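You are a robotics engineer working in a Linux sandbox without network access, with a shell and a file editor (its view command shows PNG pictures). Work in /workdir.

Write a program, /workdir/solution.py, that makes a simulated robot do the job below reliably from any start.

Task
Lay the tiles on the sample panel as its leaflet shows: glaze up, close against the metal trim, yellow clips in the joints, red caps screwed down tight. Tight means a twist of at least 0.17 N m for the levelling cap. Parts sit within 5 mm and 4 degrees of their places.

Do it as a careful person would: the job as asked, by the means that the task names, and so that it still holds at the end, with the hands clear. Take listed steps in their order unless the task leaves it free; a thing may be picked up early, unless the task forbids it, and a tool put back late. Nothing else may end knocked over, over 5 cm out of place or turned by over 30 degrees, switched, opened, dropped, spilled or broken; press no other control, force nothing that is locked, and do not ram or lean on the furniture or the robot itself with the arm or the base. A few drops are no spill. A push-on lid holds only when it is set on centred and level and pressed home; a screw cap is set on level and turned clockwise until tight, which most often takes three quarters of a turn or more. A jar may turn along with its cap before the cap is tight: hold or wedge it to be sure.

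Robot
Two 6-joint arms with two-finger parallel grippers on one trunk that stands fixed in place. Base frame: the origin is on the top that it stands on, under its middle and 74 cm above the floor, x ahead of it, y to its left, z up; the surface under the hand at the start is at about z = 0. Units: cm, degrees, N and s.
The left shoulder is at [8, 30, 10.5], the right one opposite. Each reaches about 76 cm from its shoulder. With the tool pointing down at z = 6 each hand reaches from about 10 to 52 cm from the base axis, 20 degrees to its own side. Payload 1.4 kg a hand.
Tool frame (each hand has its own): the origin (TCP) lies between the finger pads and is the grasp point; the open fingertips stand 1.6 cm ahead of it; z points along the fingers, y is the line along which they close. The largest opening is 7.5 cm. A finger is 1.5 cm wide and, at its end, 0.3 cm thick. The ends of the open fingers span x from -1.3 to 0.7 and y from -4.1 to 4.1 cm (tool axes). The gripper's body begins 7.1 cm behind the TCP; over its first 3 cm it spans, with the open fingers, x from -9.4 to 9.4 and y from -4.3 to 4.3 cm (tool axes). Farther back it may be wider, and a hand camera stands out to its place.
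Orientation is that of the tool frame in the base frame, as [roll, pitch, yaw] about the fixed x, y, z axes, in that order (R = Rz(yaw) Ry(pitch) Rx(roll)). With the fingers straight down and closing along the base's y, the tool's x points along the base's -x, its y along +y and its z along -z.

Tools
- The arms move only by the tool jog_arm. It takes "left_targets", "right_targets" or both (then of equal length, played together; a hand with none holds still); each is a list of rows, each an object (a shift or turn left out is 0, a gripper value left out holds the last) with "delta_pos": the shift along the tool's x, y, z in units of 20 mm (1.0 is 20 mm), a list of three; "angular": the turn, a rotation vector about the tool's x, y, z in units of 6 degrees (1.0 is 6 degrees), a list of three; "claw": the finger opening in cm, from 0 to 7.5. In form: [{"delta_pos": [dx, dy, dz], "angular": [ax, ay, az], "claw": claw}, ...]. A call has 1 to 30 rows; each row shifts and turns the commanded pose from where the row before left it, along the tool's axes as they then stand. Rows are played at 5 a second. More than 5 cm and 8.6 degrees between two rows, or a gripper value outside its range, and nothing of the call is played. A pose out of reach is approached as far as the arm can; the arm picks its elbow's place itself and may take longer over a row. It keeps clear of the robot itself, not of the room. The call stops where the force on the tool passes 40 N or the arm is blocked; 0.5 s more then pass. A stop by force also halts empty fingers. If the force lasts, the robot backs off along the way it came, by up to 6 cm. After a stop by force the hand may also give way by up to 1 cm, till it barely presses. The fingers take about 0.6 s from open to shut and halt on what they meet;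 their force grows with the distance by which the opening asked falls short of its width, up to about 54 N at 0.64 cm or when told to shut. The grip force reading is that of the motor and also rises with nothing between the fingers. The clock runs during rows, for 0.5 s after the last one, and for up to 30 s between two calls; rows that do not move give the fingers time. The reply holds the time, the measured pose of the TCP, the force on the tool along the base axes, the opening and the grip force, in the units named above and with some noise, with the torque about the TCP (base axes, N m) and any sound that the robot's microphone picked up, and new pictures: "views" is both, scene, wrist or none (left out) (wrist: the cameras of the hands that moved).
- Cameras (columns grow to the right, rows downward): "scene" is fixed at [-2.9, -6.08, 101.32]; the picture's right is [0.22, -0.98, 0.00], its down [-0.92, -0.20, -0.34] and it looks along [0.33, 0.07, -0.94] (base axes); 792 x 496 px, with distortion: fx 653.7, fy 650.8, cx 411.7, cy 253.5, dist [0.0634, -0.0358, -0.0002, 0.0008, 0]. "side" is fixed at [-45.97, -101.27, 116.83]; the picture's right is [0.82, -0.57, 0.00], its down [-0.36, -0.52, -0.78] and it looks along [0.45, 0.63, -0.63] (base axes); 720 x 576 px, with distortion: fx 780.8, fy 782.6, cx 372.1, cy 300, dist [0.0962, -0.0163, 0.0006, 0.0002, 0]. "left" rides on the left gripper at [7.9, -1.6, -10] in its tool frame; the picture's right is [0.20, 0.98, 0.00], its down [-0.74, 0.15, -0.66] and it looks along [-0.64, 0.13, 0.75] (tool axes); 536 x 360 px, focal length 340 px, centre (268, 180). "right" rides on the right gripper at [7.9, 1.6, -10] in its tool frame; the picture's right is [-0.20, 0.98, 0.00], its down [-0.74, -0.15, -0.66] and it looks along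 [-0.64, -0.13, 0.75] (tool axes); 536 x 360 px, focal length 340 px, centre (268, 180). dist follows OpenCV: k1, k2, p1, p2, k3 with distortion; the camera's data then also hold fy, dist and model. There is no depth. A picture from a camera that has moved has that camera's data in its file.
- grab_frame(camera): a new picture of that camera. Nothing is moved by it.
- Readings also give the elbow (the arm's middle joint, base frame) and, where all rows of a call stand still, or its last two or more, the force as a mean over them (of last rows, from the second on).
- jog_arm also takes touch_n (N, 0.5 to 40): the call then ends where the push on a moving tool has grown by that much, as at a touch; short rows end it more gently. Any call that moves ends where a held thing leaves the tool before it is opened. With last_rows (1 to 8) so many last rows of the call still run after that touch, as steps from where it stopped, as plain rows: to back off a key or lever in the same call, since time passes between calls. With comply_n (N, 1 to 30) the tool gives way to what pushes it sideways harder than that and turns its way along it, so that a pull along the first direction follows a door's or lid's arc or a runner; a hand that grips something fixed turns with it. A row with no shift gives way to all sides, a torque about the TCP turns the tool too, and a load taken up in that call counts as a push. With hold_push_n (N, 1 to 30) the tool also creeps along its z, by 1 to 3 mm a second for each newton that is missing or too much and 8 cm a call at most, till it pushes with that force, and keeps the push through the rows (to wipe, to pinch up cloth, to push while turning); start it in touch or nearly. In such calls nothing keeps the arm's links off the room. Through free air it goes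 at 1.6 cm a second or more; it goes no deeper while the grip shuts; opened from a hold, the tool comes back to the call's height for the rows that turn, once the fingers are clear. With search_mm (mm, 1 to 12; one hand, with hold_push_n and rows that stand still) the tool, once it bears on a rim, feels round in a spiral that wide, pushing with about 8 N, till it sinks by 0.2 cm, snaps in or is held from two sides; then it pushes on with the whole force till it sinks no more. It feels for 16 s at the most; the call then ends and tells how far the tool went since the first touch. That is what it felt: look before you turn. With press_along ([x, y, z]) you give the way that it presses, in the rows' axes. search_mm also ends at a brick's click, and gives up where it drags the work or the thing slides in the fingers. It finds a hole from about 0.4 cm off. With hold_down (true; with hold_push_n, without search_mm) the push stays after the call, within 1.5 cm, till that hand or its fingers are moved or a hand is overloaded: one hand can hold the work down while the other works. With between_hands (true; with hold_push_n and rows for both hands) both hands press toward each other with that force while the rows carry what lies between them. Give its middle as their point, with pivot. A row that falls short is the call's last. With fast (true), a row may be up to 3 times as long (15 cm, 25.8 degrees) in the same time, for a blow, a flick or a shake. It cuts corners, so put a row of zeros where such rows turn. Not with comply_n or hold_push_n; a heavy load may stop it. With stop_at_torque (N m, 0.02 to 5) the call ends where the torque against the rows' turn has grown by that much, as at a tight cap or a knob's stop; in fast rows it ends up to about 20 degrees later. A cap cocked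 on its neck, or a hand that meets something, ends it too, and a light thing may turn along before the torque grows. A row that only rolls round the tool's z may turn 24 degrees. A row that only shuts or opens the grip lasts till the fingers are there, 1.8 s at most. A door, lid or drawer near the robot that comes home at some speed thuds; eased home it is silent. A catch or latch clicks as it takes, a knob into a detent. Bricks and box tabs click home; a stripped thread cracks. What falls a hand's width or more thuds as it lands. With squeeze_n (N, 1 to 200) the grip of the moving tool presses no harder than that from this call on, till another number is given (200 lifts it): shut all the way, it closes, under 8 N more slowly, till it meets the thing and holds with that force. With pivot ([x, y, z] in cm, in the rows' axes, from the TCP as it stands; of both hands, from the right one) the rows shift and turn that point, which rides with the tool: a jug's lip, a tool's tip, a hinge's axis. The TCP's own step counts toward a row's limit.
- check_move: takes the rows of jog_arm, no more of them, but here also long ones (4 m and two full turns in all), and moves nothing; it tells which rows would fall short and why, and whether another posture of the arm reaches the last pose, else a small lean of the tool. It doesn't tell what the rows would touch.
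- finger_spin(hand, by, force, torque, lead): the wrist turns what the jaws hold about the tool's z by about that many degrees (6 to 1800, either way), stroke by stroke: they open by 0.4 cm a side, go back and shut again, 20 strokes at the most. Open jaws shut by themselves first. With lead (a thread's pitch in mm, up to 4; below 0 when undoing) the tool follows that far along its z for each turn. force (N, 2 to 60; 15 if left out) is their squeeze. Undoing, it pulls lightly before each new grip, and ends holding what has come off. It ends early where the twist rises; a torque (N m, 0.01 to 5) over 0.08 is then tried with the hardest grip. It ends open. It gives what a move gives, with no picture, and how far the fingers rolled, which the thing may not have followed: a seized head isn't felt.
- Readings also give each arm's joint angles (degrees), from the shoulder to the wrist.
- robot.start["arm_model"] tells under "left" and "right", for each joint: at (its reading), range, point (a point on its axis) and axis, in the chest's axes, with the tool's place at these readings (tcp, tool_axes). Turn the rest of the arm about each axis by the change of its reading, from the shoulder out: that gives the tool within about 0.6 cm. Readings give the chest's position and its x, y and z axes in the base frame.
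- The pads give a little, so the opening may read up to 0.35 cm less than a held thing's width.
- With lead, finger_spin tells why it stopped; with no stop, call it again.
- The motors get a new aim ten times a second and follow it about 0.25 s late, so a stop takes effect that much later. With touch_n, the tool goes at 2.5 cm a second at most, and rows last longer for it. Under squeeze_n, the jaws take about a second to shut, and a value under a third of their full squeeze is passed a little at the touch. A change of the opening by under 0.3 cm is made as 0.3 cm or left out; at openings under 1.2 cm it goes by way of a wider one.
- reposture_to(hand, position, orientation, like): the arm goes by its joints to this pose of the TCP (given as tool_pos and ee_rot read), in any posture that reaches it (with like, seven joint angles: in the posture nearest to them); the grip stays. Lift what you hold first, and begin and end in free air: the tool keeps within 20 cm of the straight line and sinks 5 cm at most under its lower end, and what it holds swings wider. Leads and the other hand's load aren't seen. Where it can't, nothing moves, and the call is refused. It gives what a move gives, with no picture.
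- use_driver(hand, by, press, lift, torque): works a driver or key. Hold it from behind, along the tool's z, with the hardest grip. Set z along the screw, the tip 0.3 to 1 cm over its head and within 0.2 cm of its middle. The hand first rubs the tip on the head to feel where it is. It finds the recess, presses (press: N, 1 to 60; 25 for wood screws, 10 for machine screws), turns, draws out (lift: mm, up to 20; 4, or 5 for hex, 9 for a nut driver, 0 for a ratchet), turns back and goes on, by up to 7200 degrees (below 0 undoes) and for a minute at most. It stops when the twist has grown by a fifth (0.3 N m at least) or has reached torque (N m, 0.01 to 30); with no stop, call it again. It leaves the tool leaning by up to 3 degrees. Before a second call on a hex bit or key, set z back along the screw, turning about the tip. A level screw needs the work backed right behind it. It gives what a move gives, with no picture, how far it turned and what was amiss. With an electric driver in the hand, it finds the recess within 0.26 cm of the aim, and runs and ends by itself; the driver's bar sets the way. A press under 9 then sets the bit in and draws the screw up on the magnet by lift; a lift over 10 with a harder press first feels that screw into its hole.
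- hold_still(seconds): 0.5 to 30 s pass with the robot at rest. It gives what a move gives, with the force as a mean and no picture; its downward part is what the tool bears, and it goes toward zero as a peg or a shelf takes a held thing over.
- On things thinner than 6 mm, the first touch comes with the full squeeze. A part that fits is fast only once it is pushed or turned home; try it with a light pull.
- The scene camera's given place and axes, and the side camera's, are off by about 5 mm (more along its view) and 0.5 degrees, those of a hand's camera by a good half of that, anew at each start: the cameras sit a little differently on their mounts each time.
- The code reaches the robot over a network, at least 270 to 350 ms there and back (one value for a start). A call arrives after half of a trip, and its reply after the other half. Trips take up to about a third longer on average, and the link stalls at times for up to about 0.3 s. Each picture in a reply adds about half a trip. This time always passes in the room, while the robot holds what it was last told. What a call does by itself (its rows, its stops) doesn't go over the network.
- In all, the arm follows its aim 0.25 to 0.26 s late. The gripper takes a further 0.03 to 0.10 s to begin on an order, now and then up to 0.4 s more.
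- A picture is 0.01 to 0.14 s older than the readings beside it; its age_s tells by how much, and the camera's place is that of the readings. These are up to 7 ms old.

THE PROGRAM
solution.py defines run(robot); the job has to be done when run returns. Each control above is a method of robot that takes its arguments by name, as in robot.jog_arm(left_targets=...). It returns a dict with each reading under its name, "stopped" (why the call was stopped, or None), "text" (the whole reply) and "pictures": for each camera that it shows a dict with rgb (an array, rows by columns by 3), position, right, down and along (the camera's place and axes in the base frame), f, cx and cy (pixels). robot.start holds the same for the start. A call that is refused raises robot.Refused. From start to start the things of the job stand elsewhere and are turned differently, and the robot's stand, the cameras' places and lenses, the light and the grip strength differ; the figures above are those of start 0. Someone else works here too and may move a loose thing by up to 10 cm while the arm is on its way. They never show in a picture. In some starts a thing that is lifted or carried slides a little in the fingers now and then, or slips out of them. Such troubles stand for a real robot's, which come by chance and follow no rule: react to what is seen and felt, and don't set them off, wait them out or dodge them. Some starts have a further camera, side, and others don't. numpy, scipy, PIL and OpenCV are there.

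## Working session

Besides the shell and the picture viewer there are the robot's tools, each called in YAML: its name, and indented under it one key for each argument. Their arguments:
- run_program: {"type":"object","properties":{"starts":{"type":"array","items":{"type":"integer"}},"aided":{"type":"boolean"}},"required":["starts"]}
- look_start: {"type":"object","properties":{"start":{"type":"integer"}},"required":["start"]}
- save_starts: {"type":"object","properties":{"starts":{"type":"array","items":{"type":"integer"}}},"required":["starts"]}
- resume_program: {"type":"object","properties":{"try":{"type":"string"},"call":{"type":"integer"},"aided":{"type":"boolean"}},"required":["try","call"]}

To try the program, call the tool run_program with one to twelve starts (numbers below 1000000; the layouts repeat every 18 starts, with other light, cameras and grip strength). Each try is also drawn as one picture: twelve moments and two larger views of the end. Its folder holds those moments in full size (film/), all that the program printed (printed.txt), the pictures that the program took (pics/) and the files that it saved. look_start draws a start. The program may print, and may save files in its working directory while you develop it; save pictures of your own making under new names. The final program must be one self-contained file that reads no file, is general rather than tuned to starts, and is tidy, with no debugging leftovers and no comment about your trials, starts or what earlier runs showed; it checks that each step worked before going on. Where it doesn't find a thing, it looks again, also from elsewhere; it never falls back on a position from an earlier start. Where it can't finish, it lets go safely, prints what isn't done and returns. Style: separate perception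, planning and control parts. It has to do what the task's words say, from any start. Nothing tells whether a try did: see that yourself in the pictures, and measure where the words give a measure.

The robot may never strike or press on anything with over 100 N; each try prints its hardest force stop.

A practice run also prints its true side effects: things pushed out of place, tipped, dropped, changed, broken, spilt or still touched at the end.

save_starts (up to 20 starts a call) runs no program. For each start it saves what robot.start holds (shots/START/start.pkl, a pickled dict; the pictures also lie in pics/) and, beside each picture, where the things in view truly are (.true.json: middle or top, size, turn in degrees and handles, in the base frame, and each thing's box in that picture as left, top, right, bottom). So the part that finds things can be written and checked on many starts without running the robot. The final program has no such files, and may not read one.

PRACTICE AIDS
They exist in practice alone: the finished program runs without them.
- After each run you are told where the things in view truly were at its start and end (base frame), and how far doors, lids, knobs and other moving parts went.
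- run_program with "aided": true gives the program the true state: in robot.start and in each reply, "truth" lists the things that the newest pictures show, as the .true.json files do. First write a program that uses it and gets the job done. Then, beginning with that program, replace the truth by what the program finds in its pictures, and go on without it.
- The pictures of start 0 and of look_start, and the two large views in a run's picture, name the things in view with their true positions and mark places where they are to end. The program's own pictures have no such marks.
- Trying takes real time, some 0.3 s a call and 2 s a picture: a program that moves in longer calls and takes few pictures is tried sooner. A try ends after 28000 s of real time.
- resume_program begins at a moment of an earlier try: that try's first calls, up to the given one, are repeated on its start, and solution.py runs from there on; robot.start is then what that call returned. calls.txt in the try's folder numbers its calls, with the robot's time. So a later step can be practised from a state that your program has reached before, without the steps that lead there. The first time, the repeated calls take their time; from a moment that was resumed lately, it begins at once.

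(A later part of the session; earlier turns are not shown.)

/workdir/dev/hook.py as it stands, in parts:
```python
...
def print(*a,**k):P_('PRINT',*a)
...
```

resume_program:
  try: "039_start10"
  call: 606
  aided: true

```text
start 10: the program ran to its end; ended at 1422 s after 60 calls; force stops 0; side effects: splash cap2 is still touched; picture: runs/043_start10/film.png
truly, at the start (base frame, cm): tile sample panel middle [38.5, 4.5, 2.7], turned -90.0 degrees; green brick tile middle [46.0, 32.0, 2.2], turned -90.0 degrees; white brick tile middle [46.0, -23.0, 2.2], turned -90.0 degrees; white brick tile middle [37.8, -23.0, 2.2], turned -90.0 degrees; green brick tile middle [37.8, 32.0, 2.2], turned -90.0 degrees; green brick tile middle [29.6, 32.0, 2.2], turned -90.0 degrees; white brick tile middle [29.6, -23.0, 2.2], turned -90.0 degrees; levelling clip middle [22.4, 32.9, 2.9], turned 25.0 degrees; levelling clip middle [23.0, 22.5, 2.9], turned -90.0 degrees; levelling clip middle [24.6, 12.2, 2.9], turned 4.0 degrees; levelling clip middle [18.0, 8.4, 2.5], turned 103.0 degrees; levelling cap middle [24.7, 2.8, 2.4], turned -137.0 degrees; levelling cap middle [10.8, 2.0, 1.5], turned 105.0 degrees; levelling cap middle [23.9, -9.9, 2.4], turned -153.0 degrees; levelling cap middle [13.5, -9.5, 1.5], turned -127.0 degrees; tile sample kit board middle [34.5, 4.5, 0.9], turned -90.0 degrees
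truly, at the end (base frame, cm): tile sample panel middle [38.6, 4.5, 2.7], turned -90.0 degrees; green brick tile middle [44.6, 12.2, 3.9], turned -90.0 degrees; white brick tile middle [44.7, -3.2, 3.9], turned -90.0 degrees; white brick tile middle [39.4, 12.1, 3.9], turned -88.0 degrees; green brick tile middle [34.0, 12.2, 3.9], turned -90.0 degrees; green brick tile middle [39.3, -3.0, 3.9], turned -90.0 degrees; white brick tile middle [34.0, -3.2, 3.9], turned -90.0 degrees; levelling clip middle [42.0, 15.2, 5.1], turned -92.0 degrees; levelling clip middle [36.9, 9.2, 5.1], turned -93.0 degrees; levelling clip middle [42.0, -0.1, 5.1], turned -93.0 degrees; levelling clip middle [36.6, -6.2, 5.1], turned 90.0 degrees; levelling cap middle [36.9, 9.2, 5.8], turned 158.0 degrees; levelling cap middle [42.0, 15.2, 5.8], turned 34.0 degrees; levelling cap middle [6.0, 3.8, 3.6], turned -6.0 degrees; levelling cap middle [42.0, -0.1, 5.8], turned -109.0 degrees; tile sample kit board middle [34.5, 4.5, 0.9], turned -90.0 degrees
[666 1422] PRINT done 13
```

```bash
cd /workdir; cp /tmp/solution_041.py solution.py; cut -c1-210 runs/043_start10/log.txt
```

```text
[607 1289] take cap right [23.89 -9.58 0.91] lean 36 w 2.5
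[609 1294] look#0 r panel 97/129 corr [-0.03 0. 0.06 0.16 -0.42 0.09]
[609 1294] measure cap True 95/118 d [-0.04 -0. 0.02 -0.02 -0.06 2.81] est-true [0.05 0.06 0.03] true [-23.3 -29.7 2.4] yaw -153 tilt 0 tilt 0
[614 1302] look#1 r panel 86/111 corr [0.03 -0.02 -0.03 -0.03 0.03 -0.02] | held 66/75 d [-0.03 -0.01 0.1 -0.08 2.17 -0.03] est-true [0.1 0.19 -0.08] true [-23.4 -29.8 3.5] yaw -153 tilt 1
[617 1310] relax lag [0.24 0.09 -0.56 0.13 0.38 -0.34] F [0.0, -0.1, -0.1] load at [-42.98 -25.95 0.43]
[620 1315] put aside cap [3.94 -6.29 0.62] tilt 1
[622 1322] scan ca?(4,-6,-0.0)
[624 1330] look#2 r
[624 1330] detect cap [3.99 -6.28 0.17] tilt 0 est-true [0.1 0.05 0.17] true [-43.2 -26.3 1.5] yaw -93 tilt 0
[624 1330] direct right
[624 1330] take cap right [3.99 -6.28 0.17] lean -38 w 2.5
[626 1339] look#3 r
[626 1339] measure cap True 86/110 d [0.14 -0.05 0.03 0.06 -0.06 -0.55] est-true [0.24 -0. 0.2] true [-43.2 -26.3 1.5] yaw -93 tilt 0 tilt 0
[631 1347] look#4 r | held 41/80 d [0.22 -0.05 -0.21 0.6 -0.71 0.2] est-true [0.21 0.06 0.38] true [-43.4 -26.5 2.8] yaw -93 tilt 1
[635 1360] relax lag [-0.02 -0.11 -0.75 -0.15 0.35 -0.15] F [-0.2, 0.4, 2.8] load at [-24.78 -24.94 1.31]
[638 1364] put aside cap [22.32 -4.91 1.36] tilt 1
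[640 1369] look#5 r panel 139/149 corr [-0.19 0.02 -0.09 -0.15 -0.01 0.34]
[640 1369] detect cap [22.24 -5.01 0.91] tilt 0 est-true [0.04 0.05 0.01] true [-24.9 -25.1 2.4] yaw 72 tilt 0
[640 1369] no way to (14, -30)
[641 1378] take cap left [22.24 -5.01 0.91] lean 36 w 2.5
[643 1385] look#6 l panel 43/85 REJ corr [0.08 -0.01 -0.07 0.18 0.07 -0.11]
[643 1385] measure cap True 86/115 d [-0.03 -0.12 0.23 0.05 0.05 1.78] est-true [0.01 -0.08 0.24] true [-24.9 -25.1 2.4] yaw 72 tilt 0 tilt 0
[649 1393] look#7 l panel 28/60 REJ corr [0. -0. -0. 0. 0. -0.] | held 66/69 d [-0.08 -0.01 -0.21 0.2 -0.98 -0.01] est-true [0.04 0.03 0.3] true [-25. -25. 3.5] yaw 72 tilt 1
[651 1400] PRINT Giving up the left arm stopped: a pose is out of reach
[651 1400] relax lag [0. 0. 0. 0. 0. 0.] F [-0.5, 0.5, 0.8] load at [-41.15 -16.06 2.56]
[654 1403] look#8 l | held 65/68 d [0.07 -0.02 -0.13 0.26 1.04 -0.08] est-true [0.06 -0.01 0.58] true [-41.1 -15.8 5.6] yaw -6 tilt 3
[656 1407] relax lag [0. 0. 0. 0. 0. 0.] F [0.3, 0.1, 0.5] load at [-41.23 -15.97 2.64]
[659 1410] look#9 l | held 67/68 d [0.03 -0.01 -0.04 -0.05 0.46 -0.02] est-true [-0.03 0.11 0.53] true [-41.2 -15.8 5.7] yaw -6 tilt 0
[661 1414] relax lag [0. 0. 0. 0. 0. 0.] F [0.0, -0.9, 0.3] load at [-41.1 -15.98 2.56]
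[664 1417] look#10 l | held 67/68 d [-0.01 0. 0.01 -0.05 -0.16 -0.04] est-true [0.13 0.09 0.58] true [-41.2 -15.9 5.5] yaw -6 tilt 1
[666 1422] PRINT done 13
```

View /workdir/runs/043_start10/film.png

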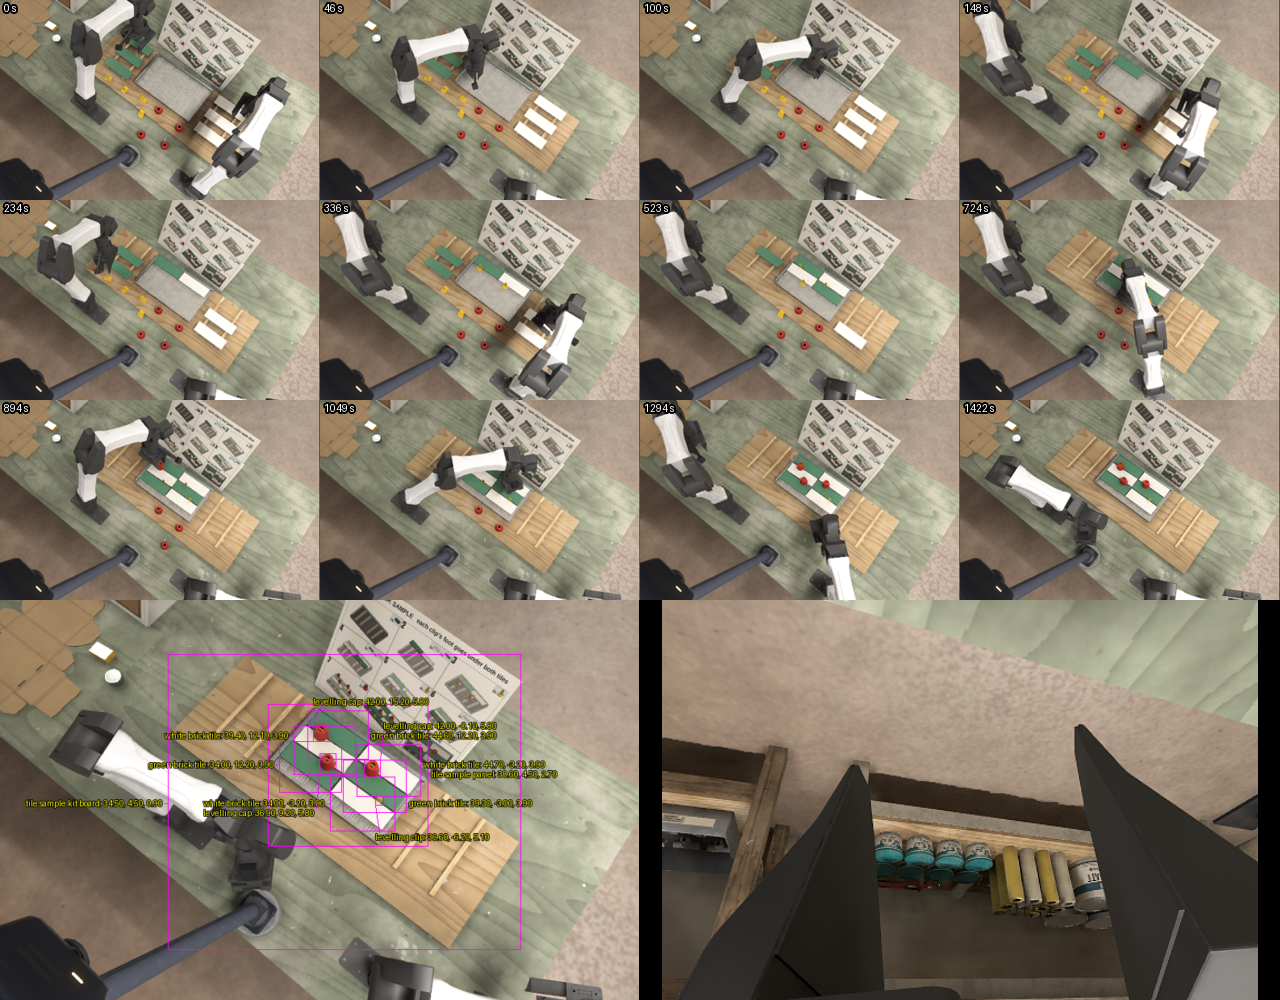

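```bash
cd /workdir; python - <<'EOF'
import pickle
tr=pickle.load(open('runs/043_start10/trace.pkl','rb'))
for n,ctl,k,r,cm in tr:
    if n in(650,651,656,661,666) or 'out of reach' in r.get('text',''):print(n,ctl,len(k.get('left_targets',[])),r['text'][:420].replace('\n',' | '),'\n')
EOF
```

```text
650 jog_arm 21 time: 1398.7 | left_tool_pos: [5.92, 3.73, 5.83] | left_ee_rot: [-179.9, 36.3, 42.4] | left_ft_force: [-0.7, 0.0, 0.1] | left_torque: [0.02, -0.03, -0.01] | left_grip_width: 2.6 | left_grasp_force: 53.5 | left_joint angles: [78.2, -13.6, 0.0, 134.4, 38.7, 59.4, -53.7] | left_elbow: [5.08, 34.1, 36.19] | left hand out of reach, approached as far as the arm can: row 20 (row 20: the arm would meet the robot's body; short by 0.4 cm and 0. 

651 jog_arm 3 time: 1399.8 | left_tool_pos: [5.92, 3.73, 5.83] | left_ee_rot: [-179.9, 36.3, 42.4] | left_ft_force: [-0.5, 0.5, 0.8] | left_torque: [0.01, 0.0, 0.01] | left_grip_width: 2.6 | left_grasp_force: 52.7 | left_joint angles: [78.2, -13.6, 0.0, 134.4, 38.8, 59.4, -53.7] | left_elbow: [5.08, 34.1, 36.19] | left hand out of reach, approached as far as the arm can: row 1 (row 1: the arm would meet the robot's body; short by 0.4 cm and 0.0 deg 

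656 jog_arm 3 time: 1407.1 | left_tool_pos: [5.81, 3.83, 5.83] | left_ee_rot: [178.9, 38.3, 41.0] | left_ft_force: [0.3, 0.1, 0.5] | left_torque: [-0.02, 0.0, 0.0] | left_grip_width: 2.6 | left_grasp_force: 52.9 | left_joint angles: [77.4, -15.0, 0.0, 136.1, 37.3, 57.6, -54.8] | left_elbow: [4.9, 34.71, 36.01] | left hand out of reach, approached as far as the arm can: row 1 (row 1: the arm would meet the robot's body; short by 0.4 cm and 0.0 degre 

661 jog_arm 3 time: 1414.4 | left_tool_pos: [5.9, 3.78, 5.74] | left_ee_rot: [179.0, 38.2, 41.1] | left_ft_force: [0.0, -0.9, 0.3] | left_torque: [0.04, -0.02, 0.0] | left_grip_width: 2.6 | left_grasp_force: 52.8 | left_joint angles: [77.3, -14.7, 0.0, 136.1, 37.1, 57.6, -55.0] | left_elbow: [5.01, 34.61, 36.02] | left hand out of reach, approached as far as the arm can: row 1 (row 1: the arm would meet the robot's body; short by 0.4 cm and 0.0 deg 

666 jog_arm 3 time: 1421.7 | left_tool_pos: [5.83, 3.78, 5.83] | left_ee_rot: [179.1, 38.3, 41.1] | left_ft_force: [0.2, 0.3, 0.5] | left_torque: [0.01, 0.0, -0.01] | left_grip_width: 2.6 | left_grasp_force: 52.8 | left_joint angles: [77.4, -14.8, 0.0, 136.0, 37.3, 57.6, -54.8] | left_elbow: [5.0, 34.61, 36.0] | left hand out of reach, approached as far as the arm can: row 1 (row 1: the arm would meet the robot's body; short by 0.4 cm and 0.0 degre 
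```

```bash
cd /workdir && ls src dev && diff -r src /tmp/src_041; cmp solution.py /tmp/solution_041.py && echo same; wc -l solution.py src/*
```

```text
dev:
ba.py
ba0.pkl
ba1.pkl
ba2.py
base0.py
build.py
caps.py
ck.py
ck_tmp.pkl
crop.py
drag.py
drop_a_cap.pkl
drop_a_clip.pkl
drop_a_tile.pkl
drop_b_cap.pkl
drop_b_clip.pkl
drop_b_tile.pkl
ed.py
edge_rows.pkl
endcheck.py
films.py
fing.pkl
fing.py
fing2.py
g.py
h.py
hist.py
hook.py
jl.py
kfit.py
kfit2.py
kin.py
l15.png
leaf.py
leafs.png
lg.sh
lib.py
m.png
m2.png
mkck.py
mont.py
mont0.png
mont1.png
mont2.png
moved.py
mt.py
off.py
pert_a.pkl
pert_ax.pkl
pert_base.pkl
pert_bx.pkl
pert_cx.pkl
pert_dx.pkl
sh.py
shape.py
shape2.py
slips.py
t.py
t_blob.py
t_cap2.py
t_carry.py
t_col.py
t_depth.py
t_drop.py
t_edge.py
t_ft.py
t_gl.py
t_hcap.py
t_held.py
t_loc.py
t_pan.py
t_pan2.py
t_pan3.py
t_pan4.py
t_pan5.py
t_pert.py
t_plan.py
t_post.py
t_scene.py
t_slide.py
t_tile.py
t_v.py
t_why.py
tab.py
tight.py
tl.py
tr.py
tw.py
u.py
x1.py
x2.py
x3.py
x4.py
x5.py
x6.py
x7.py
x8.py
x9.py
yaws.py
zoom.py

src:
10_geometry.py
20_kit.py
30_vision.py
35_finders.py
40_state.py
50_planning.py
60_control.py
70_job.py
diff -r src/50_planning.py /tmp/src_041/50_planning.py
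147d146
<                + [Grip(1.6, 0, lean, 2 * NECK_RADIUS) for lean in (36, -27, -38)]
same
  2640 solution.py
   198 src/10_geometry.py
   116 src/20_kit.py
   333 src/30_vision.py
   241 src/35_finders.py
   485 src/40_state.py
   488 src/50_planning.py
   289 src/60_control.py
   495 src/70_job.py
  5285 total
```

```bash
cd /workdir && cat src/70_job.py
```

```text
# ======================================================================================
# The job
# ======================================================================================

class Job:
    """Works through the leaflet, checking each step and trying it again after a setback."""

    ATTEMPTS = 8
    TIGHT, TIGHT_ENOUGH, TURN_BACK = 0.38, 0.27, (4.5 * DEG, 4.0 * DEG)
    AROUND_CAP = 2 * NECK_RADIUS + 1.8

    def __init__(self, robot):
        self.link = Link(robot)
        self.bench = Bench(Calibration(robot.start))
        self.planner, self.eyes = Planner(self.bench), Eyes(self.link, self.bench)
        self.arms = {hand: Arm(self.link, hand, self.planner) for hand in HANDS}
        self.slots, self.upset, self.viewed_from = leaflet(), False, []

    # ---- The whole ----

    def work(self):
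        self.persist(self.prepare)
        for count in range(len(self.slots)):
            self.persist(self.fill_all, self.slots[:count + 1])

    def persist(self, step, *arguments):
        for _ in range(self.ATTEMPTS):
            try:
                if self.upset:
                    self.recover()
                return step(*arguments)
            except SETBACKS as setback:
                print(f"Setback: {setback}.")
                self.upset = True
        raise Setback("a step fails again and again")

    def fill_all(self, slots):
        for slot in slots:
            if not slot.done:
                self.fill(slot)

    def fill(self, slot):
        set_down, finish = {"tile": (self.lay_tile, self.align_tile), "clip": (self.lay_clip, self.slide_clip),
                            "cap": (self.lay_cap, self.tighten)}[slot.kind.shape]
        arm = None if slot.part is not None else self.fetch(slot)
        if arm is not None:
            set_down(arm, slot)
        finish(slot)
        slot.done = True

    def recover(self):
        """Starts afresh from a look over the bench. Clips that no tile holds yet are checked again."""
        for arm in self.arms.values():
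            self.free(arm)
        self.scan()
        if not any(self.bench.on_panel(part.middle) for part in self.bench.loose(GREEN) + self.bench.loose(WHITE)):
            for slot, cover in zip(self.slots, self.slots[2:]):
                slot.done &= slot.kind is not CLIP or cover.part is not None
        self.upset = False

    def free(self, arm):
        """Gets a hand empty and clear of the work, whatever it was doing."""
        if arm.parked:
            return
        arm.relax()
        if arm.load is None and arm.opening > 1:
            arm.grip(min(arm.opening + 0.8, WIDEST))
        arm.rise(2.5)
        arm.command = arm.reading
        if arm.load is not None and arm.load.kind is not CLIP and arm.opening < 0.6:
            arm.let_go(sure=False)
        if arm.load is not None:
            with contextlib.suppress(*SETBACKS):
                self.eyes.look(arm)
            self.put_aside(arm, arm.hand)

    def leave(self):
        """Ends with both hands empty and away from the work."""
        for arm in self.arms.values():
            for _ in range(3):
                with contextlib.suppress(*SETBACKS):
                    self.free(arm)
                    arm.park()

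    # ---- Looking ----

    def use(self, hand):
        """That hand's arm, with the other one out of its way."""
        for other in HANDS:
            if other != hand:
                self.arms[other].park()
        return self.arms[hand]

    def scan(self, anew=False):
        """Looks over the whole bench with both arms aside."""
        for arm in self.arms.values():
            arm.park()
        view = self.eyes.scene(self.link.picture("scene"), self.arms.values())
        self.eyes.find_panel(view, anew)
        if anew:
            self.bench.board = self.bench.panel
        self.eyes.find_loose_parts(view)

    def prepare(self):
        """Finds the kit, and learns how each arm and its camera stand to the panel."""
        start = self.link.robot.start["pictures"]
        self.eyes.find_panel(self.eyes.scene(start["scene"], self.arms.values()), anew=True)
        self.bench.board = self.bench.panel
        for hand, arm in self.arms.items():
            self.eyes.learn_mount(arm, start[hand])
        self.scan(anew=True)
        for hand in ("right", "left"):
            self.calibrate(self.use(hand))

    def calibrate(self, arm):
        side, seen = SIDE[arm.hand], 0
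        stations = [(-11, 5, -10, 15), (-9, 2, -70, 15), (-12, 8, 30, 0), (-13, 0, -35, 30), (-8, 9, 0, 15)]
        for x, y, heading, lean in stations:
            target = apply(self.bench.panel, (x, PANEL_MIDDLE[1] + side * y, RIB_TOP))
            options = self.planner.viewpoints(arm.hand, target, side * heading * DEG, lean * DEG, 9.0)
            if options:
                arm.go_to(options[0][1], claw=WIDEST if seen == 0 else 4.0 / seen)
                seen += self.eyes.look(arm, learn_mount=True).shows_panel
            if seen == 3:
                return
        if seen == 0:
            raise Setback(f"the {arm.hand} hand does not see the panel")

    def views_of(self, point, distance):
        """Views of a point from near by, without end, as far as can be from sides not used before."""
        def repeats(tool):
            return sum(norm(point - target) < 2 and angle_between(tool, former) < 40 * DEG
                       for target, former in self.viewed_from)

        options = [(cost + 0.04 * norm(point - arm.chain.base) + 0.5 * arm.parked, arm.hand, tool)
                   for arm in self.arms.values()
                   for cost, tool in self.planner.viewpoints(arm.hand, point, distance=distance)]
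        while options:
            _, hand, tool = min(options, key=lambda option: option[0] + 9 * repeats(option[2]))
            self.viewed_from.append((point, tool))
            arm = self.use(hand)
            arm.go_to(tool, claw=WIDEST)
            view = self.eyes.look(arm)
            self.eyes.detect(view)
            yield view

    def inspect(self, part):
        """Measures a part from near by, or strikes it off the list if it is not there."""
        for view in itertools.islice(self.views_of(part.middle, 7.5), 3):
            if part.sure or self.eyes.measure(view, part):
                return
        self.bench.parts.remove(part)

    def survey(self, kind):
        """Measures the loose parts of a kind; tiles on their rack are measured as they are taken.
        While none is known, the hands' cameras search the bench."""
        for place in (None, *itertools.product((-30, -12), np.arange(-48, 20, 13))):
            if place is not None:
                for view in itertools.islice(self.views_of(apply(self.bench.board, (*place, RACK_TOP)), 13), 1):
                    for pose in itertools.islice(self.eyes.sightings(view, kind), 2):
                        self.bench.note(kind, pose, False)
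            while doubtful := [part for part in self.bench.loose(kind) if not (part.sure or self.bench.on_rack(part))]:
                self.inspect(doubtful[0])
            if self.bench.loose(kind):
                return
        raise Setback(f"no loose {kind.name} is found")

    # ---- Fetching a part ----

    def fetch(self, slot):
        """Takes a part for the slot into a hand that can lay it, and gives that arm; gives None if
        a part lies there already."""
        waiting = [slot] + [other for other in self.slots
                            if other.kind is slot.kind and other.part is None and other is not slot]
        for _ in range(5):
            self.survey(slot.kind)
            for part in self.bench.loose(slot.kind):
                if self.planner.nearly_laid(slot, part):
                    slot.take_in(part)
                    return None
            part, hand, grip, relative = self.planner.choose(waiting)
            if hand is not None:
                return self.take(self.use(hand), part, grip, relative)
            self.make_reachable(part, self.planner.helper(slot))
        raise Setback(f"no {slot.kind.name} can be brought to its place")

    def make_reachable(self, part, helper):
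        """Stands a part up or hands it over by way of the bench, or else clears the room around it."""
        neighbours = sorted((other for other in self.bench.parts
                             if other.loose and norm(other.middle - part.middle) < 9),
                            key=lambda other: norm(other.middle - part.middle))
        for other in neighbours:
            if not other.sure:
                return self.inspect(other)
        for other in neighbours:
            detour = self.planner.detour(other, helper)
            if detour is not None:
                return self.put_aside(self.take(self.use(detour[0]), other, *detour[1:]), helper)
        for other in neighbours:
            push = self.planner.shove(other)
            if push is not None:
                return self.shove(self.use(push[0]), other, *push[1:])
        part.sure = False
        raise Setback(f"a {part.kind.name} lies where no hand can take it")

    def shove(self, arm, part, touching, way):
        """Pushes a loose part along with shut fingers, and looks where it has got to."""
        self.hover_to_push(arm, touching, unit(way))
        self.push(arm, touching, unit(way), norm(way) + 0.3, (0.35, 1.2))
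        part.pose, part.sure = shifted(part.pose, way), False
        self.scan()

    def hover_to_push(self, arm, touching, direction):
        arm.go_to(shifted(touching, 2.5 * EZ - 0.6 * direction), claw=0.0)
        return self.eyes.look(arm)

    def push(self, arm, touching, direction, distance, leads):
        """Comes down behind the pose of first touch, pushes and rises. Gives how far the tool stayed short."""
        arm.correct()
        arm.glide(shifted(touching, 1.2 * EZ - 0.6 * direction), shifted(touching, -0.6 * direction), speed=0.7)
        arm.correct()
        short = arm.advance(shifted(touching, distance * direction), direction, *leads)
        arm.rise(2.0, -0.5 * direction)
        return short

    def take(self, arm, part, grip, relative):
        """Measures a part from above, grips it and lifts it. A tile that the fingertips hold too
        high or too low is gripped once more."""
        part.grips_tried.append((arm.hand, grip))
        arm.go_to(backed(part.pose @ relative, Planner.HOVER), claw=grip.opening)
        for _ in range(3):
            if not self.eyes.measure(self.eyes.look(arm), part):
                part.sure = False
                raise Setback(f"the {part.kind.name} is not where it was")
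            tool = part.pose @ relative
            hover = backed(tool, Planner.HOVER)
            if norm(step_between(arm.tool, hover)[:3]) < 1.5:
                break
            arm.go_to(hover)
        arm.glide(hover, backed(tool, 1.2))
        arm.correct()
        self.close_on(arm, part, grip, tool)
        if part.kind.shape == "tile":
            self.eyes.look(arm)
            too_high = fingertip_level(inv(arm.in_hand)) - fingertip_level(grip.pose)
            if abs(too_high) > 0.25:
                arm.let_go(sure=True)
                arm.grip(grip.opening)
                tool = shifted(tool, -np.clip(too_high, -0.6, 0.5) * EZ)
                self.close_on(arm, part, grip, tool)
        away = -0.5 * self.bench.panel[:3, 0] * (part.kind is CLIP and self.bench.on_panel(part.middle))
        lift = (2.2 if part.kind.shape == "tile" else 1.5) * EZ
        arm.glide(shifted(tool, away), shifted(tool, away + lift), speed=0.6)
        self.eyes.look(arm)
        return arm

    def close_on(self, arm, part, grip, tool):
        arm.glide(tool, speed=0.6)
        arm.settle(tool, 0.12, tries=1)
        arm.grip(0.0)
        if not grip.width - 0.5 < arm.opening < grip.width + 0.4:
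            part.sure = False
            arm.grip(grip.opening)
            raise Setback(f"the fingers miss the {part.kind.name}")
        arm.hold(part, inv(grip.pose), tool)

    def put_aside(self, arm, helper):
        """Sets the held part down upright in a free place, or else back where it was."""
        part, opening = arm.load, min(arm.opening + 1.5, WIDEST)
        pose = self.planner.aside(arm.hand, part, inv(arm.in_hand), opening, helper)
        tool = arm.taken_at if pose is None else pose @ inv(arm.in_hand)
        arm.go_to(shifted(tool, 2 * EZ))
        arm.glide(shifted(tool, 0.7 * EZ))
        arm.correct()
        arm.glide(shifted(tool, -0.2 * EZ), speed=0.3, wait=1)
        arm.relax()
        arm.let_go(sure=False)
        arm.grip(opening)
        arm.rise(3.0)

    def bring(self, arm, slot, offset):
        """Carries the held part to an offset from where it is to be set down, and measures there
        how it is held. Gives the pose to set it down in, in the panel's frame."""
        pose = None
        for arrived in (False, True, True, True):
            obstacles = Obstacles(self.bench, slot.beneath())
            option = self.planner.lay(arm.hand, slot, inv(arm.in_hand), arm.opening, obstacles, 0.1, pose)
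            if option is None:
                raise Setback(f"the {slot.kind.name} cannot be laid as it is held")
            pose, local = option[1], inv(self.bench.panel) @ option[1]
            off = step_between(self.bench.panel @ shifted(local, offset), arm.load.pose)
            if arrived and norm(off[:3]) < 1.0 and norm(off[3:]) < 6 * DEG:
                return local
            goal = self.holding(arm, shifted(local, offset))
            arm.go_to(goal, by=self.planner.carrying(arm.hand, slot, arm.tool, goal))
            self.eyes.look(arm)
        raise Setback(f"the {slot.kind.name} does not come to its place")

    def holding(self, arm, local):
        """The tool's pose that gives the held part this pose in the panel's frame."""
        return self.bench.panel @ local @ inv(arm.in_hand)

    def release(self, arm, slot, level, opening):
        """Lets go of a part that stands level in its slot, or short of it."""
        slot.take_in(arm.load)
        arm.let_go(sure=True)
        slot.part.pose = flat_pose(np.r_[slot.part.pose[:2, 3], level], yaw_of(slot.part.pose))
        arm.grip(opening)

    def confirm(self, slot):
        """Looks at a laid part from other sides, after it did not show as expected."""
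        within = 0.7, 0.7, 0.85 * (slot.kind is CAP)
        for view in itertools.islice(self.views_of(slot.part.middle, 7.5), 3):
            if self.eyes.locate(view, slot.part, within)[:2].max() < 0.1:
                return
        raise self.vacate(slot, "is not seen where it was laid")

    def vacate(self, slot, fault):
        """Counts the slot's part as loose again, and gives the setback to raise."""
        slot.part.sure = False
        slot.clear()
        return Setback(f"the {slot} {fault}")

    # ---- Tiles ----

    def lay_tile(self, arm, slot):
        """Moves the tile to the left just above the ribs, which it might catch on, until it meets the
        trim or its neighbour. Sets it down there, a finger's room short of its place."""
        local, left = self.bring(arm, slot, np.array([0, -Planner.TILE_ASIDE, 2.0])), self.bench.panel[:3, 1]

        def at(aside, height):
            return self.holding(arm, shifted(local, (0, aside, height)))

        def lower(aside, height, press):
            if arm.advance(at(aside, height), -EZ, press, 1.2) > 0.35:
                raise Setback(f"the {slot} does not go down")

        arm.correct(0.7)
        lower(-Planner.TILE_ASIDE, 0.5, 0.0)
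        contact = (TRIM_GAP, JOINT)[slot.column] + 0.08
        arm.feel(at(contact, 0.4), left)
        pose = arm.tool @ arm.in_hand
        unseen = contact - (pose - self.bench.panel @ local)[:3, 3] @ left
        arm.in_hand = inv(arm.tool) @ shifted(pose, unseen * left)
        arm.glide(at(0, 0.4), speed=0.4)
        arm.settle(at(0, 0.4), 0.12, tries=2)
        lower(0, 0.2, 0.3)
        arm.relax()
        self.release(arm, slot, RIB_TOP, TILE[0] + 0.7)
        arm.rise(1.8)

    def align_tile(self, slot):
        for _ in range(2):
            self.push_home(slot, 0)
            self.push_home(slot, 1)
            shift, turn = self.bench.offset(slot, slot.part)
            if shift[0] > -0.25 and abs(turn) < 1.5 * DEG:
                return
        if shift[0] < -0.45 or abs(turn) > 3 * DEG:
            raise Setback(f"the {slot} lies askew")

    def push_home(self, slot, axis):
        """Pushes a tile or clip with shut fingers towards the far trim (axis 0) or the left trim
        (axis 1), until a look across that axis shows it at its place."""
        part, within = slot.part, ((0.6, 0.3 * (slot.kind is CLIP), 0), (0.25, 1.2, 0))[axis]
        leads = (0.0, 0.7) if part.kind is CLIP else (0.35, (1.4, 1.7)[axis])
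        extra, expected = 0.35 * (part.kind is CLIP or (slot.row, slot.column)[axis] == 0), None
        confirmed = False
        for tolerance in np.linspace((0.12, 0.22)[axis], 0.4, 6):
            arm, direction, touching, _ = self.plan_push(slot, axis, self.arms.values())
            view = self.hover_to_push(self.use(arm.hand), touching, direction)
            confirmed = self.eyes.locate(view, part, within)[axis] > 0.08 and not confirmed
            if confirmed:
                self.confirm(slot)
                continue
            if part.kind is CLIP and abs(self.bench.offset(slot, part)[0][1]) > 0.3:
                raise self.vacate(slot, "stands beside its lane")
            _, direction, touching, gap = self.plan_push(slot, axis, [arm])
            if gap < tolerance:
                return
            extra += 0.0 if expected is None else np.clip(gap - expected, 0, 0.3)
            expected = self.push(arm, touching, direction, gap + extra, leads)
            moved = min(-self.bench.offset(slot, part)[0][axis], gap + extra - expected)
            part.pose = shifted(part.pose, moved * direction)
        raise self.vacate(slot, "does not come to its place")

    def plan_push(self, slot, axis, arms):
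        """The arm and direction of a push, the tool's pose at first touch, and the way to go from there.
        A tile that lies askew is pushed nearer to the end that lags."""
        part, panel = slot.part, self.bench.panel
        shift, turn = self.bench.offset(slot, part)
        gap, aside = -shift[axis], 0.0
        if part.kind.shape == "tile" and axis == 0 and abs(turn) > 0.8 * DEG:
            aside = np.clip(21 * turn / max(gap, 0.01), -5.5, 5.5)
        size = STEM if part.kind is CLIP else TILE
        contact = part.pose[:3, 3] + panel[:3, :3] @ rotation(turn * EZ) @ (aside * EY - np.eye(3)[axis] * size / 2)
        gap += aside * turn
        for arm in sorted(arms, key=lambda arm: arm.parked):
            tool = self.planner.pusher(arm.hand, part, contact, panel[:3, axis], gap, arm.tool)
            if tool is not None:
                return arm, panel[:3, axis], tool, gap
        raise Setback(f"the {slot} cannot be reached for a push")

    # ---- Clips ----

    def lay_clip(self, arm, slot):
        """Sets the clip down with one side of its foot on the rib beside its lane, so that the other
        side drops into the lane. Takes it again, moves it over until that side meets the opposite rib,
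        and lets it fall flat."""
        local = shifted(self.bring(arm, slot, np.array([0, 0.3, 1.6])), (0, 0.3, RIB_TOP - SLAB_TOP + 0.1))
        across, tool = self.bench.panel[:3, 1], self.holding(arm, local)
        arm.correct()
        arm.glide(tool, speed=0.4)
        arm.settle(tool, 0.12, tries=1)
        self.release(arm, slot, SLAB_TOP, 0.9)
        slot.part.pose = self.bench.panel @ make_pose((local[0, 3], *slot.pose[1:3, 3]))
        arm.relax()
        arm.grip(0.0)
        arm.glide(shifted(arm.tool, -0.9 * across), shifted(arm.tool, -0.45 * across), speed=0.25)
        arm.grip(1.4)
        arm.rise(3.2)

    def slide_clip(self, slot):
        self.push_home(slot, 0)

    # ---- Caps ----

    def lay_cap(self, arm, slot):
        """Lowers the cap over the stem, circling a little if it catches, until it rests on the thread."""
        local = self.bring(arm, slot, (STEM_TOP - TILE_TOP + 0.9) * EZ)
        local[:2, 3] = (local + inv(self.bench.panel) @ slot.under.part.pose)[:2, 3] / 2

        def at(level):
            return self.holding(arm, shifted(local, (level - TILE_TOP) * EZ))

        arm.correct()
        arm.glide(at(STEM_TOP + 0.4), speed=0.5)
        arm.settle(at(STEM_TOP + 0.4))
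        for level in np.linspace(STEM_TOP, THREAD_START - 0.3, 4)[1:]:
            for radius in (0.0, 0.3, 0.6):
                circle = [shifted(at(level), offset) for offset in ring(radius, 0, 6) if radius]
                arm.glide(*circle, at(level), speed=0.35, wait=1)
                if (arm.tool @ arm.in_hand)[2, 3] < max(level, THREAD_START) + 0.4:
                    break
            else:
                raise Setback("the cap does not go over the stem")
        arm.relax()
        self.release(arm, slot, THREAD_START, self.AROUND_CAP)

    def check_cap(self, arm, slot):
        """The level of a cap's underside, by a look at it."""
        if self.eyes.locate(self.eyes.look(arm), slot.part, (0.25, 0.25, 0.85)).max() > 0.3:
            tool = arm.tool
            self.confirm(slot)
            self.use(arm.hand).go_to(tool, claw=self.AROUND_CAP)
        if norm(self.bench.offset(slot, slot.part)[0][:2]) > 0.8:
            raise self.vacate(slot, "stands beside its stem")
        return slot.part.pose[2, 3]

    def tighten(self, slot):
        """Screws the cap down stroke by stroke until the twist shows that it is tight. That twists the
        clip in its lane, so a column's last cap is turned a little back with all that it clamps."""
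        hand, lean, headings = self.planner.strokes(slot, self.AROUND_CAP)
        arm = self.use(hand)
        arm.go_to(screwing(slot.part.pose[:3, 3], slot.part.pose[2, 3] + 0.3, headings[0], lean), claw=self.AROUND_CAP)
        level = np.clip(self.check_cap(arm, slot), TILE_TOP, THREAD_START)
        screw = Screwing(arm, slot.part.pose[:3, 3], level, lean, headings, self.bench.panel[:3, 0])
        peak, strained = 0.0, 0
        while peak < (self.TIGHT if strained < 3 else self.TIGHT_ENOUGH):
            if screw.turned > ((level - TILE_TOP) / THREAD_PITCH + 1.6) * 360 * DEG:
                if level > TILE_TOP + 0.45 or strained:
                    raise Setback(f"the {slot} does not become tight")
                screw.take_hold(self.AROUND_CAP)
                arm.hold(slot.part, inv(arm.tool) @ slot.part.pose, arm.tool)
                raise self.vacate(slot, "has missed the thread and is taken off")
            screw.take_hold(self.AROUND_CAP)
            if screw.stroke():
                peak = max(peak, screw.strain(self.TIGHT, self.TURN_BACK[slot.column] * slot.row))
                strained += peak > 0.15
            arm.grip(self.AROUND_CAP)
            slot.part.pose[2, 3] = screw.level
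        if self.check_cap(arm, slot) > TILE_TOP + 0.45:
            raise Setback(f"the {slot} binds above the tiles")
        arm.rise(2.0)


def run(robot):
    job = Job(robot)
    try:
        job.work()
    except Setback as setback:
        print(f"Giving up: {setback}.")
    job.leave()
    undone = [str(slot) for slot in job.slots if not slot.done]
    print("Not done: " + "; ".join(undone) + "." if undone else "All tiles, clips and caps are in place.")
```

```bash
cd /workdir && cat src/60_control.py
```

```text
# ======================================================================================
# Control
# ======================================================================================

class Link:
    """The robot and its newest readings."""

    def __init__(self, robot):
        self.robot, self.readings, self.tools = robot, {}, {}
        self.take_in(robot.start)

    def take_in(self, reply):
        self.readings.update(reply)
        for hand in HANDS:
            if f"{hand}_ee_rot" in reply:
                roll, pitch, yaw = np.array(reply[f"{hand}_ee_rot"]) * DEG
                turn = rotation(yaw * EZ) @ rotation(pitch * EY) @ rotation(roll * EX)
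                self.tools[hand] = make_pose(reply[f"{hand}_tool_pos"], turn)

    def call(self, control, **arguments):
        try:
            reply = getattr(self.robot, control)(**arguments)
        except self.robot.Refused as refusal:
            raise Setback(f"{control} is refused: {refusal}") from refusal
        self.take_in(reply)
        return reply

    def picture(self, camera):
        return self.call("grab_frame", camera=camera)["pictures"][camera]


def paced(poses, speed):
    """One pose a row along a run of poses, easing in and out. speed is in cm a row."""
    steps = np.array([step_between(first, second) for first, second in zip(poses, poses[1:])])
    efforts = np.maximum(norm(steps[:, :3], axis=1) / speed, norm(steps[:, 3:], axis=1) / (7.5 * DEG))
    marks = np.r_[0, np.cumsum(efforts + 1e-9)]
    if marks[-1] < 0.5:
        return [poses[-1]]
    strides = np.r_[0.5, np.ones(int(np.ceil(max(0, marks[-1] - 0.9)))), 0.4]
    places = np.interp(np.cumsum(strides) / strides.sum() * marks[-1], marks, np.arange(len(poses)))
    return [between(poses[int(p)], poses[int(p) + 1], p % 1) for p in places[:-1]] + [poses[-1]]


class Arm:
    """One arm. Its methods take true poses of the tool; the command is kept in the readings' terms."""

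    def __init__(self, link, hand, planner):
        self.link, self.hand, self.planner = link, hand, planner
        self.calibration, self.chain = planner.calibration, planner.chains[hand]
        self.command, self.trim = self.reading, np.zeros(6)
        self.load, self.in_hand, self.taken_at = None, np.eye(4), None

    @property
    def reading(self):
        return self.link.tools[self.hand]

    @property
    def angles(self):
        return np.array(self.link.readings[f"{self.hand}_joint angles"])[self.chain.used] * DEG

    @property
    def opening(self):
        return float(self.link.readings[f"{self.hand}_grip_width"])

    @property
    def twist(self):
        """The torque on the tool about the vertical, against a clockwise turn."""
        return float(self.link.readings[f"{self.hand}_torque"][2])

    @property
    def tool(self):
        return self.calibration.tool(self.hand, self.angles, self.reading)

    @property
    def parked(self):
        return np.abs(self.angles - self.planner.parked(self.hand)).max() < 5 * DEG

    @property
    def held_up(self):
        lag = step_between(self.reading, self.command)
        return norm(lag[:3]) > 1.5 or norm(lag[3:]) > 4 * DEG

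    def hulls(self):
        """Rough convex pieces of the whole arm."""
        points, ball = self.chain.forward(self.angles)[1], box((-3.5,) * 3, (3.5,) * 3)
        links = [np.vstack([first + ball, second + ball]) for first, second in zip(points, points[1:])]
        return links + [apply(self.reading, gripper_points(WIDEST))]

    def play(self, commands, claw=None, claw_row=0, **options):
        """Sends the commands, one a row. Gives why the robot stopped, or None."""
        rows = []
        for before, after in zip([self.command] + commands, commands):
            step = step_between(np.eye(4), inv(before) @ after)
            rows.append({"delta_pos": (step[:3] / 2).tolist(), "angular": (step[3:] / (6 * DEG)).tolist()})
        if claw is not None:
            rows[min(claw_row, len(rows) - 1)]["claw"] = float(np.clip(claw, 0, WIDEST))
        for first in range(0, len(rows), 30):
            reply = self.link.call("jog_arm", **{f"{self.hand}_targets": rows[first:first + 30]}, **options)
            self.command = commands[first:first + 30][-1]
            stop = reply["stopped"] or "out of reach" in reply["text"] and self.held_up and "a pose is out of reach"
            if stop:
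                self.command, self.trim = self.reading, np.zeros(6)
                if self.load is not None and "left the tool" in stop:
                    self.let_go(sure=False)
                return stop
        return None

    def hold(self, part, in_hand, taken_at):
        """Notes that a part is in the hand."""
        self.load, self.in_hand, self.taken_at, part.held = part, in_hand, taken_at, True

    def let_go(self, sure):
        """Notes that the load is no longer in the hand."""
        part, self.load = self.load, None
        part.pose, part.held, part.sure = self.tool @ self.in_hand, False, sure

    def run(self, commands, claw=None, **options):
        stop = self.play(commands, claw, **options)
        if stop:
            raise Setback(f"the {self.hand} arm stopped: {stop}")

    def commands_for(self, tools):
        angles = self.angles
        for tool in tools:
            angles = self.calibration.angles_for(self.hand, tool, angles)
            if angles is None or self.chain.slack(angles) < -2.5 * DEG:
                raise Setback(f"a pose is out of the {self.hand} arm's reach")
            yield nudged(self.chain.forward(angles)[0], self.trim)

    def glide(self, *tools, speed=1.0, claw=None, wait=0):
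        """Moves in straight lines through the poses, and stays for so many rows."""
        commands = [self.command]
        for command in self.commands_for(tools):
            commands += paced([commands[-1], command], speed)
        self.run(commands[1:] + commands[-1:] * wait, claw)

    def sweep(self, tools, claw=None, **options):
        """Moves through closely spaced poses without a halt. Gives why the robot stopped, or None."""
        return self.play(paced([self.command, *self.commands_for(tools)], 1.0), claw, **options)

    def rise(self, height, aside=np.zeros(3)):
        """Moves aside and then up, leaning the tool if the wrist cannot keep its turn."""
        start = shifted(self.reading, aside)
        top = self.chain.forward(self.chain.nearest(shifted(start, height * EZ), self.angles))[0]
        start, top = nudged(start, self.trim), nudged(top, self.trim)
        self.run(paced([self.command, start], 0.6) + paced([start, top], 1.0))

    def settle(self, tool, tolerance=0.08, tries=3):
        """Trims the command until the tool stands at a pose in free air."""
        for _ in range(tries):
            error = step_between(self.tool, tool)
            if norm(error[:2]) < tolerance and abs(error[2]) < 1.5 * tolerance and norm(error[3:]) < 0.8 * DEG:
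                return
            self.correct(0.8)
            self.glide(tool)

    def correct(self, gain=1.0):
        """Notes how far the tool trails its command in free air, for the moves that follow."""
        if self.held_up:
            raise Setback(f"the {self.hand} hand is held up")
        self.trim = self.trim + gain * (step_between(self.reading, self.command) - self.trim)

    def advance(self, tool, direction, least, most):
        """Pushes on to a pose. The arm gives like a spring, so the command leads the tool by at least
        and at most so much. Gives how far the tool stays short."""
        ahead = least
        while True:
            self.glide(shifted(tool, ahead * direction), speed=0.35)
            short = (tool - self.tool)[:3, 3] @ direction
            if short < 0.07 or ahead + short > most - 0.1:
                return short
            ahead = min(most - short, ahead + short + 0.05)

    def feel(self, tool, direction):
        """Goes along a level direction until something near a pose holds the tool back. Short steps
        let it keep that pose's height."""
        ahead = past = (self.tool - tool)[:3, 3] @ direction
        sunk, stalls = 0.0, 0
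        for _ in range(12):
            former, ahead = past, min(ahead + 0.42, past + 0.95)
            self.glide(shifted(tool, ahead * direction - sunk * EZ), speed=0.4)
            past, risen = (self.tool - tool)[:3, 3] @ direction, (self.tool - tool)[2, 3]
            if past > 0.9:
                break
            stalls = stalls + 1 if ahead - past > 0.85 and past - former < 0.05 else 0
            resisted = ahead - past > 0.75 or ahead - past > 0.45 and past - former < 0.15
            if stalls > 1 or resisted and past > -0.7 and ahead > 0.1:
                return
            sunk += max(0.9 * risen, 0.4 * risen)
        raise Setback(f"the {self.hand} hand feels nothing in its way")

    def relax(self):
        """Takes the command back to where the tool is, so that it presses on nothing."""
        self.run(paced([self.command, self.reading], 1.0))
        self.trim = np.zeros(6)

    def grip(self, opening, **options):
        self.run([self.command], opening, **options)

    def travel(self, *stations, claw=None):
        """Goes over all things through some postures."""
        start = self.chain.inverse(self.command, self.angles)
        openings = np.unique(np.linspace(self.opening, self.opening if claw is None else claw, 3).round(1))
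        body = [gripper_points(opening) for opening in openings]
        if self.load is not None:
            sag = 0.7 * (self.load.kind.shape == "tile")
            body.append(apply(self.in_hand, part_points(self.load.kind) - sag * EZ))
        runs = self.planner.path(self.hand, [self.angles if start is None else start, *stations], np.vstack(body))
        commands, starts = [self.command], []
        for postures in runs:
            starts.append(len(commands))
            if len(postures):
                poses = [commands[-1]] + [self.chain.forward(angles)[0] for angles in postures[1:]]
                commands += paced(poses, 3.0 if len(postures) > 8 else 1.6)
        self.trim = np.zeros(6)
        self.run(commands[1:] + commands[-1:], claw, claw_row=starts[1] if starts[1] > 1 else 0)
        self.command = between(self.command, self.reading, 0.3)
        self.correct(0.3)

    def go_to(self, tool, claw=None, by=()):
        angles = self.planner.posture(self.hand, tool)
        if angles is None:
            raise Setback(f"a pose is out of the {self.hand} arm's reach")
        self.travel(*by, angles, claw=claw)

    def park(self):
        if not self.parked:
            self.travel(self.planner.parked(self.hand))


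class Screwing:
    """Turns a cap clockwise about its stem, in strokes between the first and the last of some headings.
    The hand bears down lightly, which keeps the clip's foot in its lane, and towards the far trim, so that
    the stem does not open the joint. The tiles give way under a tight cap, so it then bears harder."""

    STEP, PRESS, LEAD = 3 * DEG, 0.35, 0.55

    def __init__(self, arm, place, level, lean, headings, to_trim):
        self.arm, self.place, self.start_level, self.lean = arm, place + 0.1 * to_trim, level, lean
        self.bearing = to_trim - EZ
        self.first, self.last = headings[0], headings[-1]
        self.heading, self.turned = self.first, 0.0

    @property
    def level(self):
        return max(TILE_TOP, self.start_level - THREAD_PITCH * self.turned / (2 * np.pi))

    def tool(self):
        return screwing(self.place, self.level - 0.05, self.heading, self.lean)

    def turn_to(self, heading, holding):
        """The tool's poses on the way to a heading; the cap follows if it is held."""
        for step in np.linspace(self.heading, heading, 2 + int(abs(heading - self.heading) / (10 * DEG)))[1:]:
            self.heading, self.turned = step, self.turned + holding * (self.heading - step)
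            yield shifted(self.tool(), self.PRESS * holding * self.bearing)

    def take_hold(self, opening):
        stop = self.arm.sweep(self.turn_to(self.first, False), opening)
        if stop:
            raise Setback(f"the {self.arm.hand} arm stopped: {stop}")
        self.arm.correct(0.6)
        self.arm.settle(self.tool(), 0.12, tries=2)
        self.arm.grip(0.0)
        if abs(self.arm.opening - 2 * NECK_RADIUS) > 0.45:
            raise Setback("the fingers miss the cap")

    def stroke(self):
        """Turns to the end of the stroke. Tells whether the cap resisted on the way."""
        stop = self.arm.sweep(self.turn_to(self.last, True), stop_at_torque=0.14)
        if stop:
            short = (yaw_of(self.arm.tool @ inv(self.tool())) + np.pi / 2) % (2 * np.pi) - np.pi / 2
            self.heading, self.turned = self.heading + short, self.turned - short
        return bool(stop)

    def strain(self, twist, back):
        """Turns on in small steps until the twist is reached, the stroke ends or the cap proves to run
        freely. Then unwinds the wrist and turns back by that much. Gives the highest twist."""
        twists, lead = [0.0], self.LEAD * self.bearing
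        while self.heading > self.last and twists[-1] < twist and (len(twists) < 7 or max(twists[-6:]) > 0.12):
            tools = self.turn_to(self.heading - self.STEP, True)
            self.arm.glide(*(shifted(tool, lead * (max(twists) > 0.12)) for tool in tools), wait=3)
            twists.append(self.arm.twist)
        if max(twists) > 0.12:
            unwound = self.heading + yaw_of(self.arm.reading @ inv(self.arm.command)) + back
            self.arm.glide(*(shifted(tool, lead) for tool in self.turn_to(unwound, False)), wait=2)
            self.arm.relax()
        return max(twists)
```

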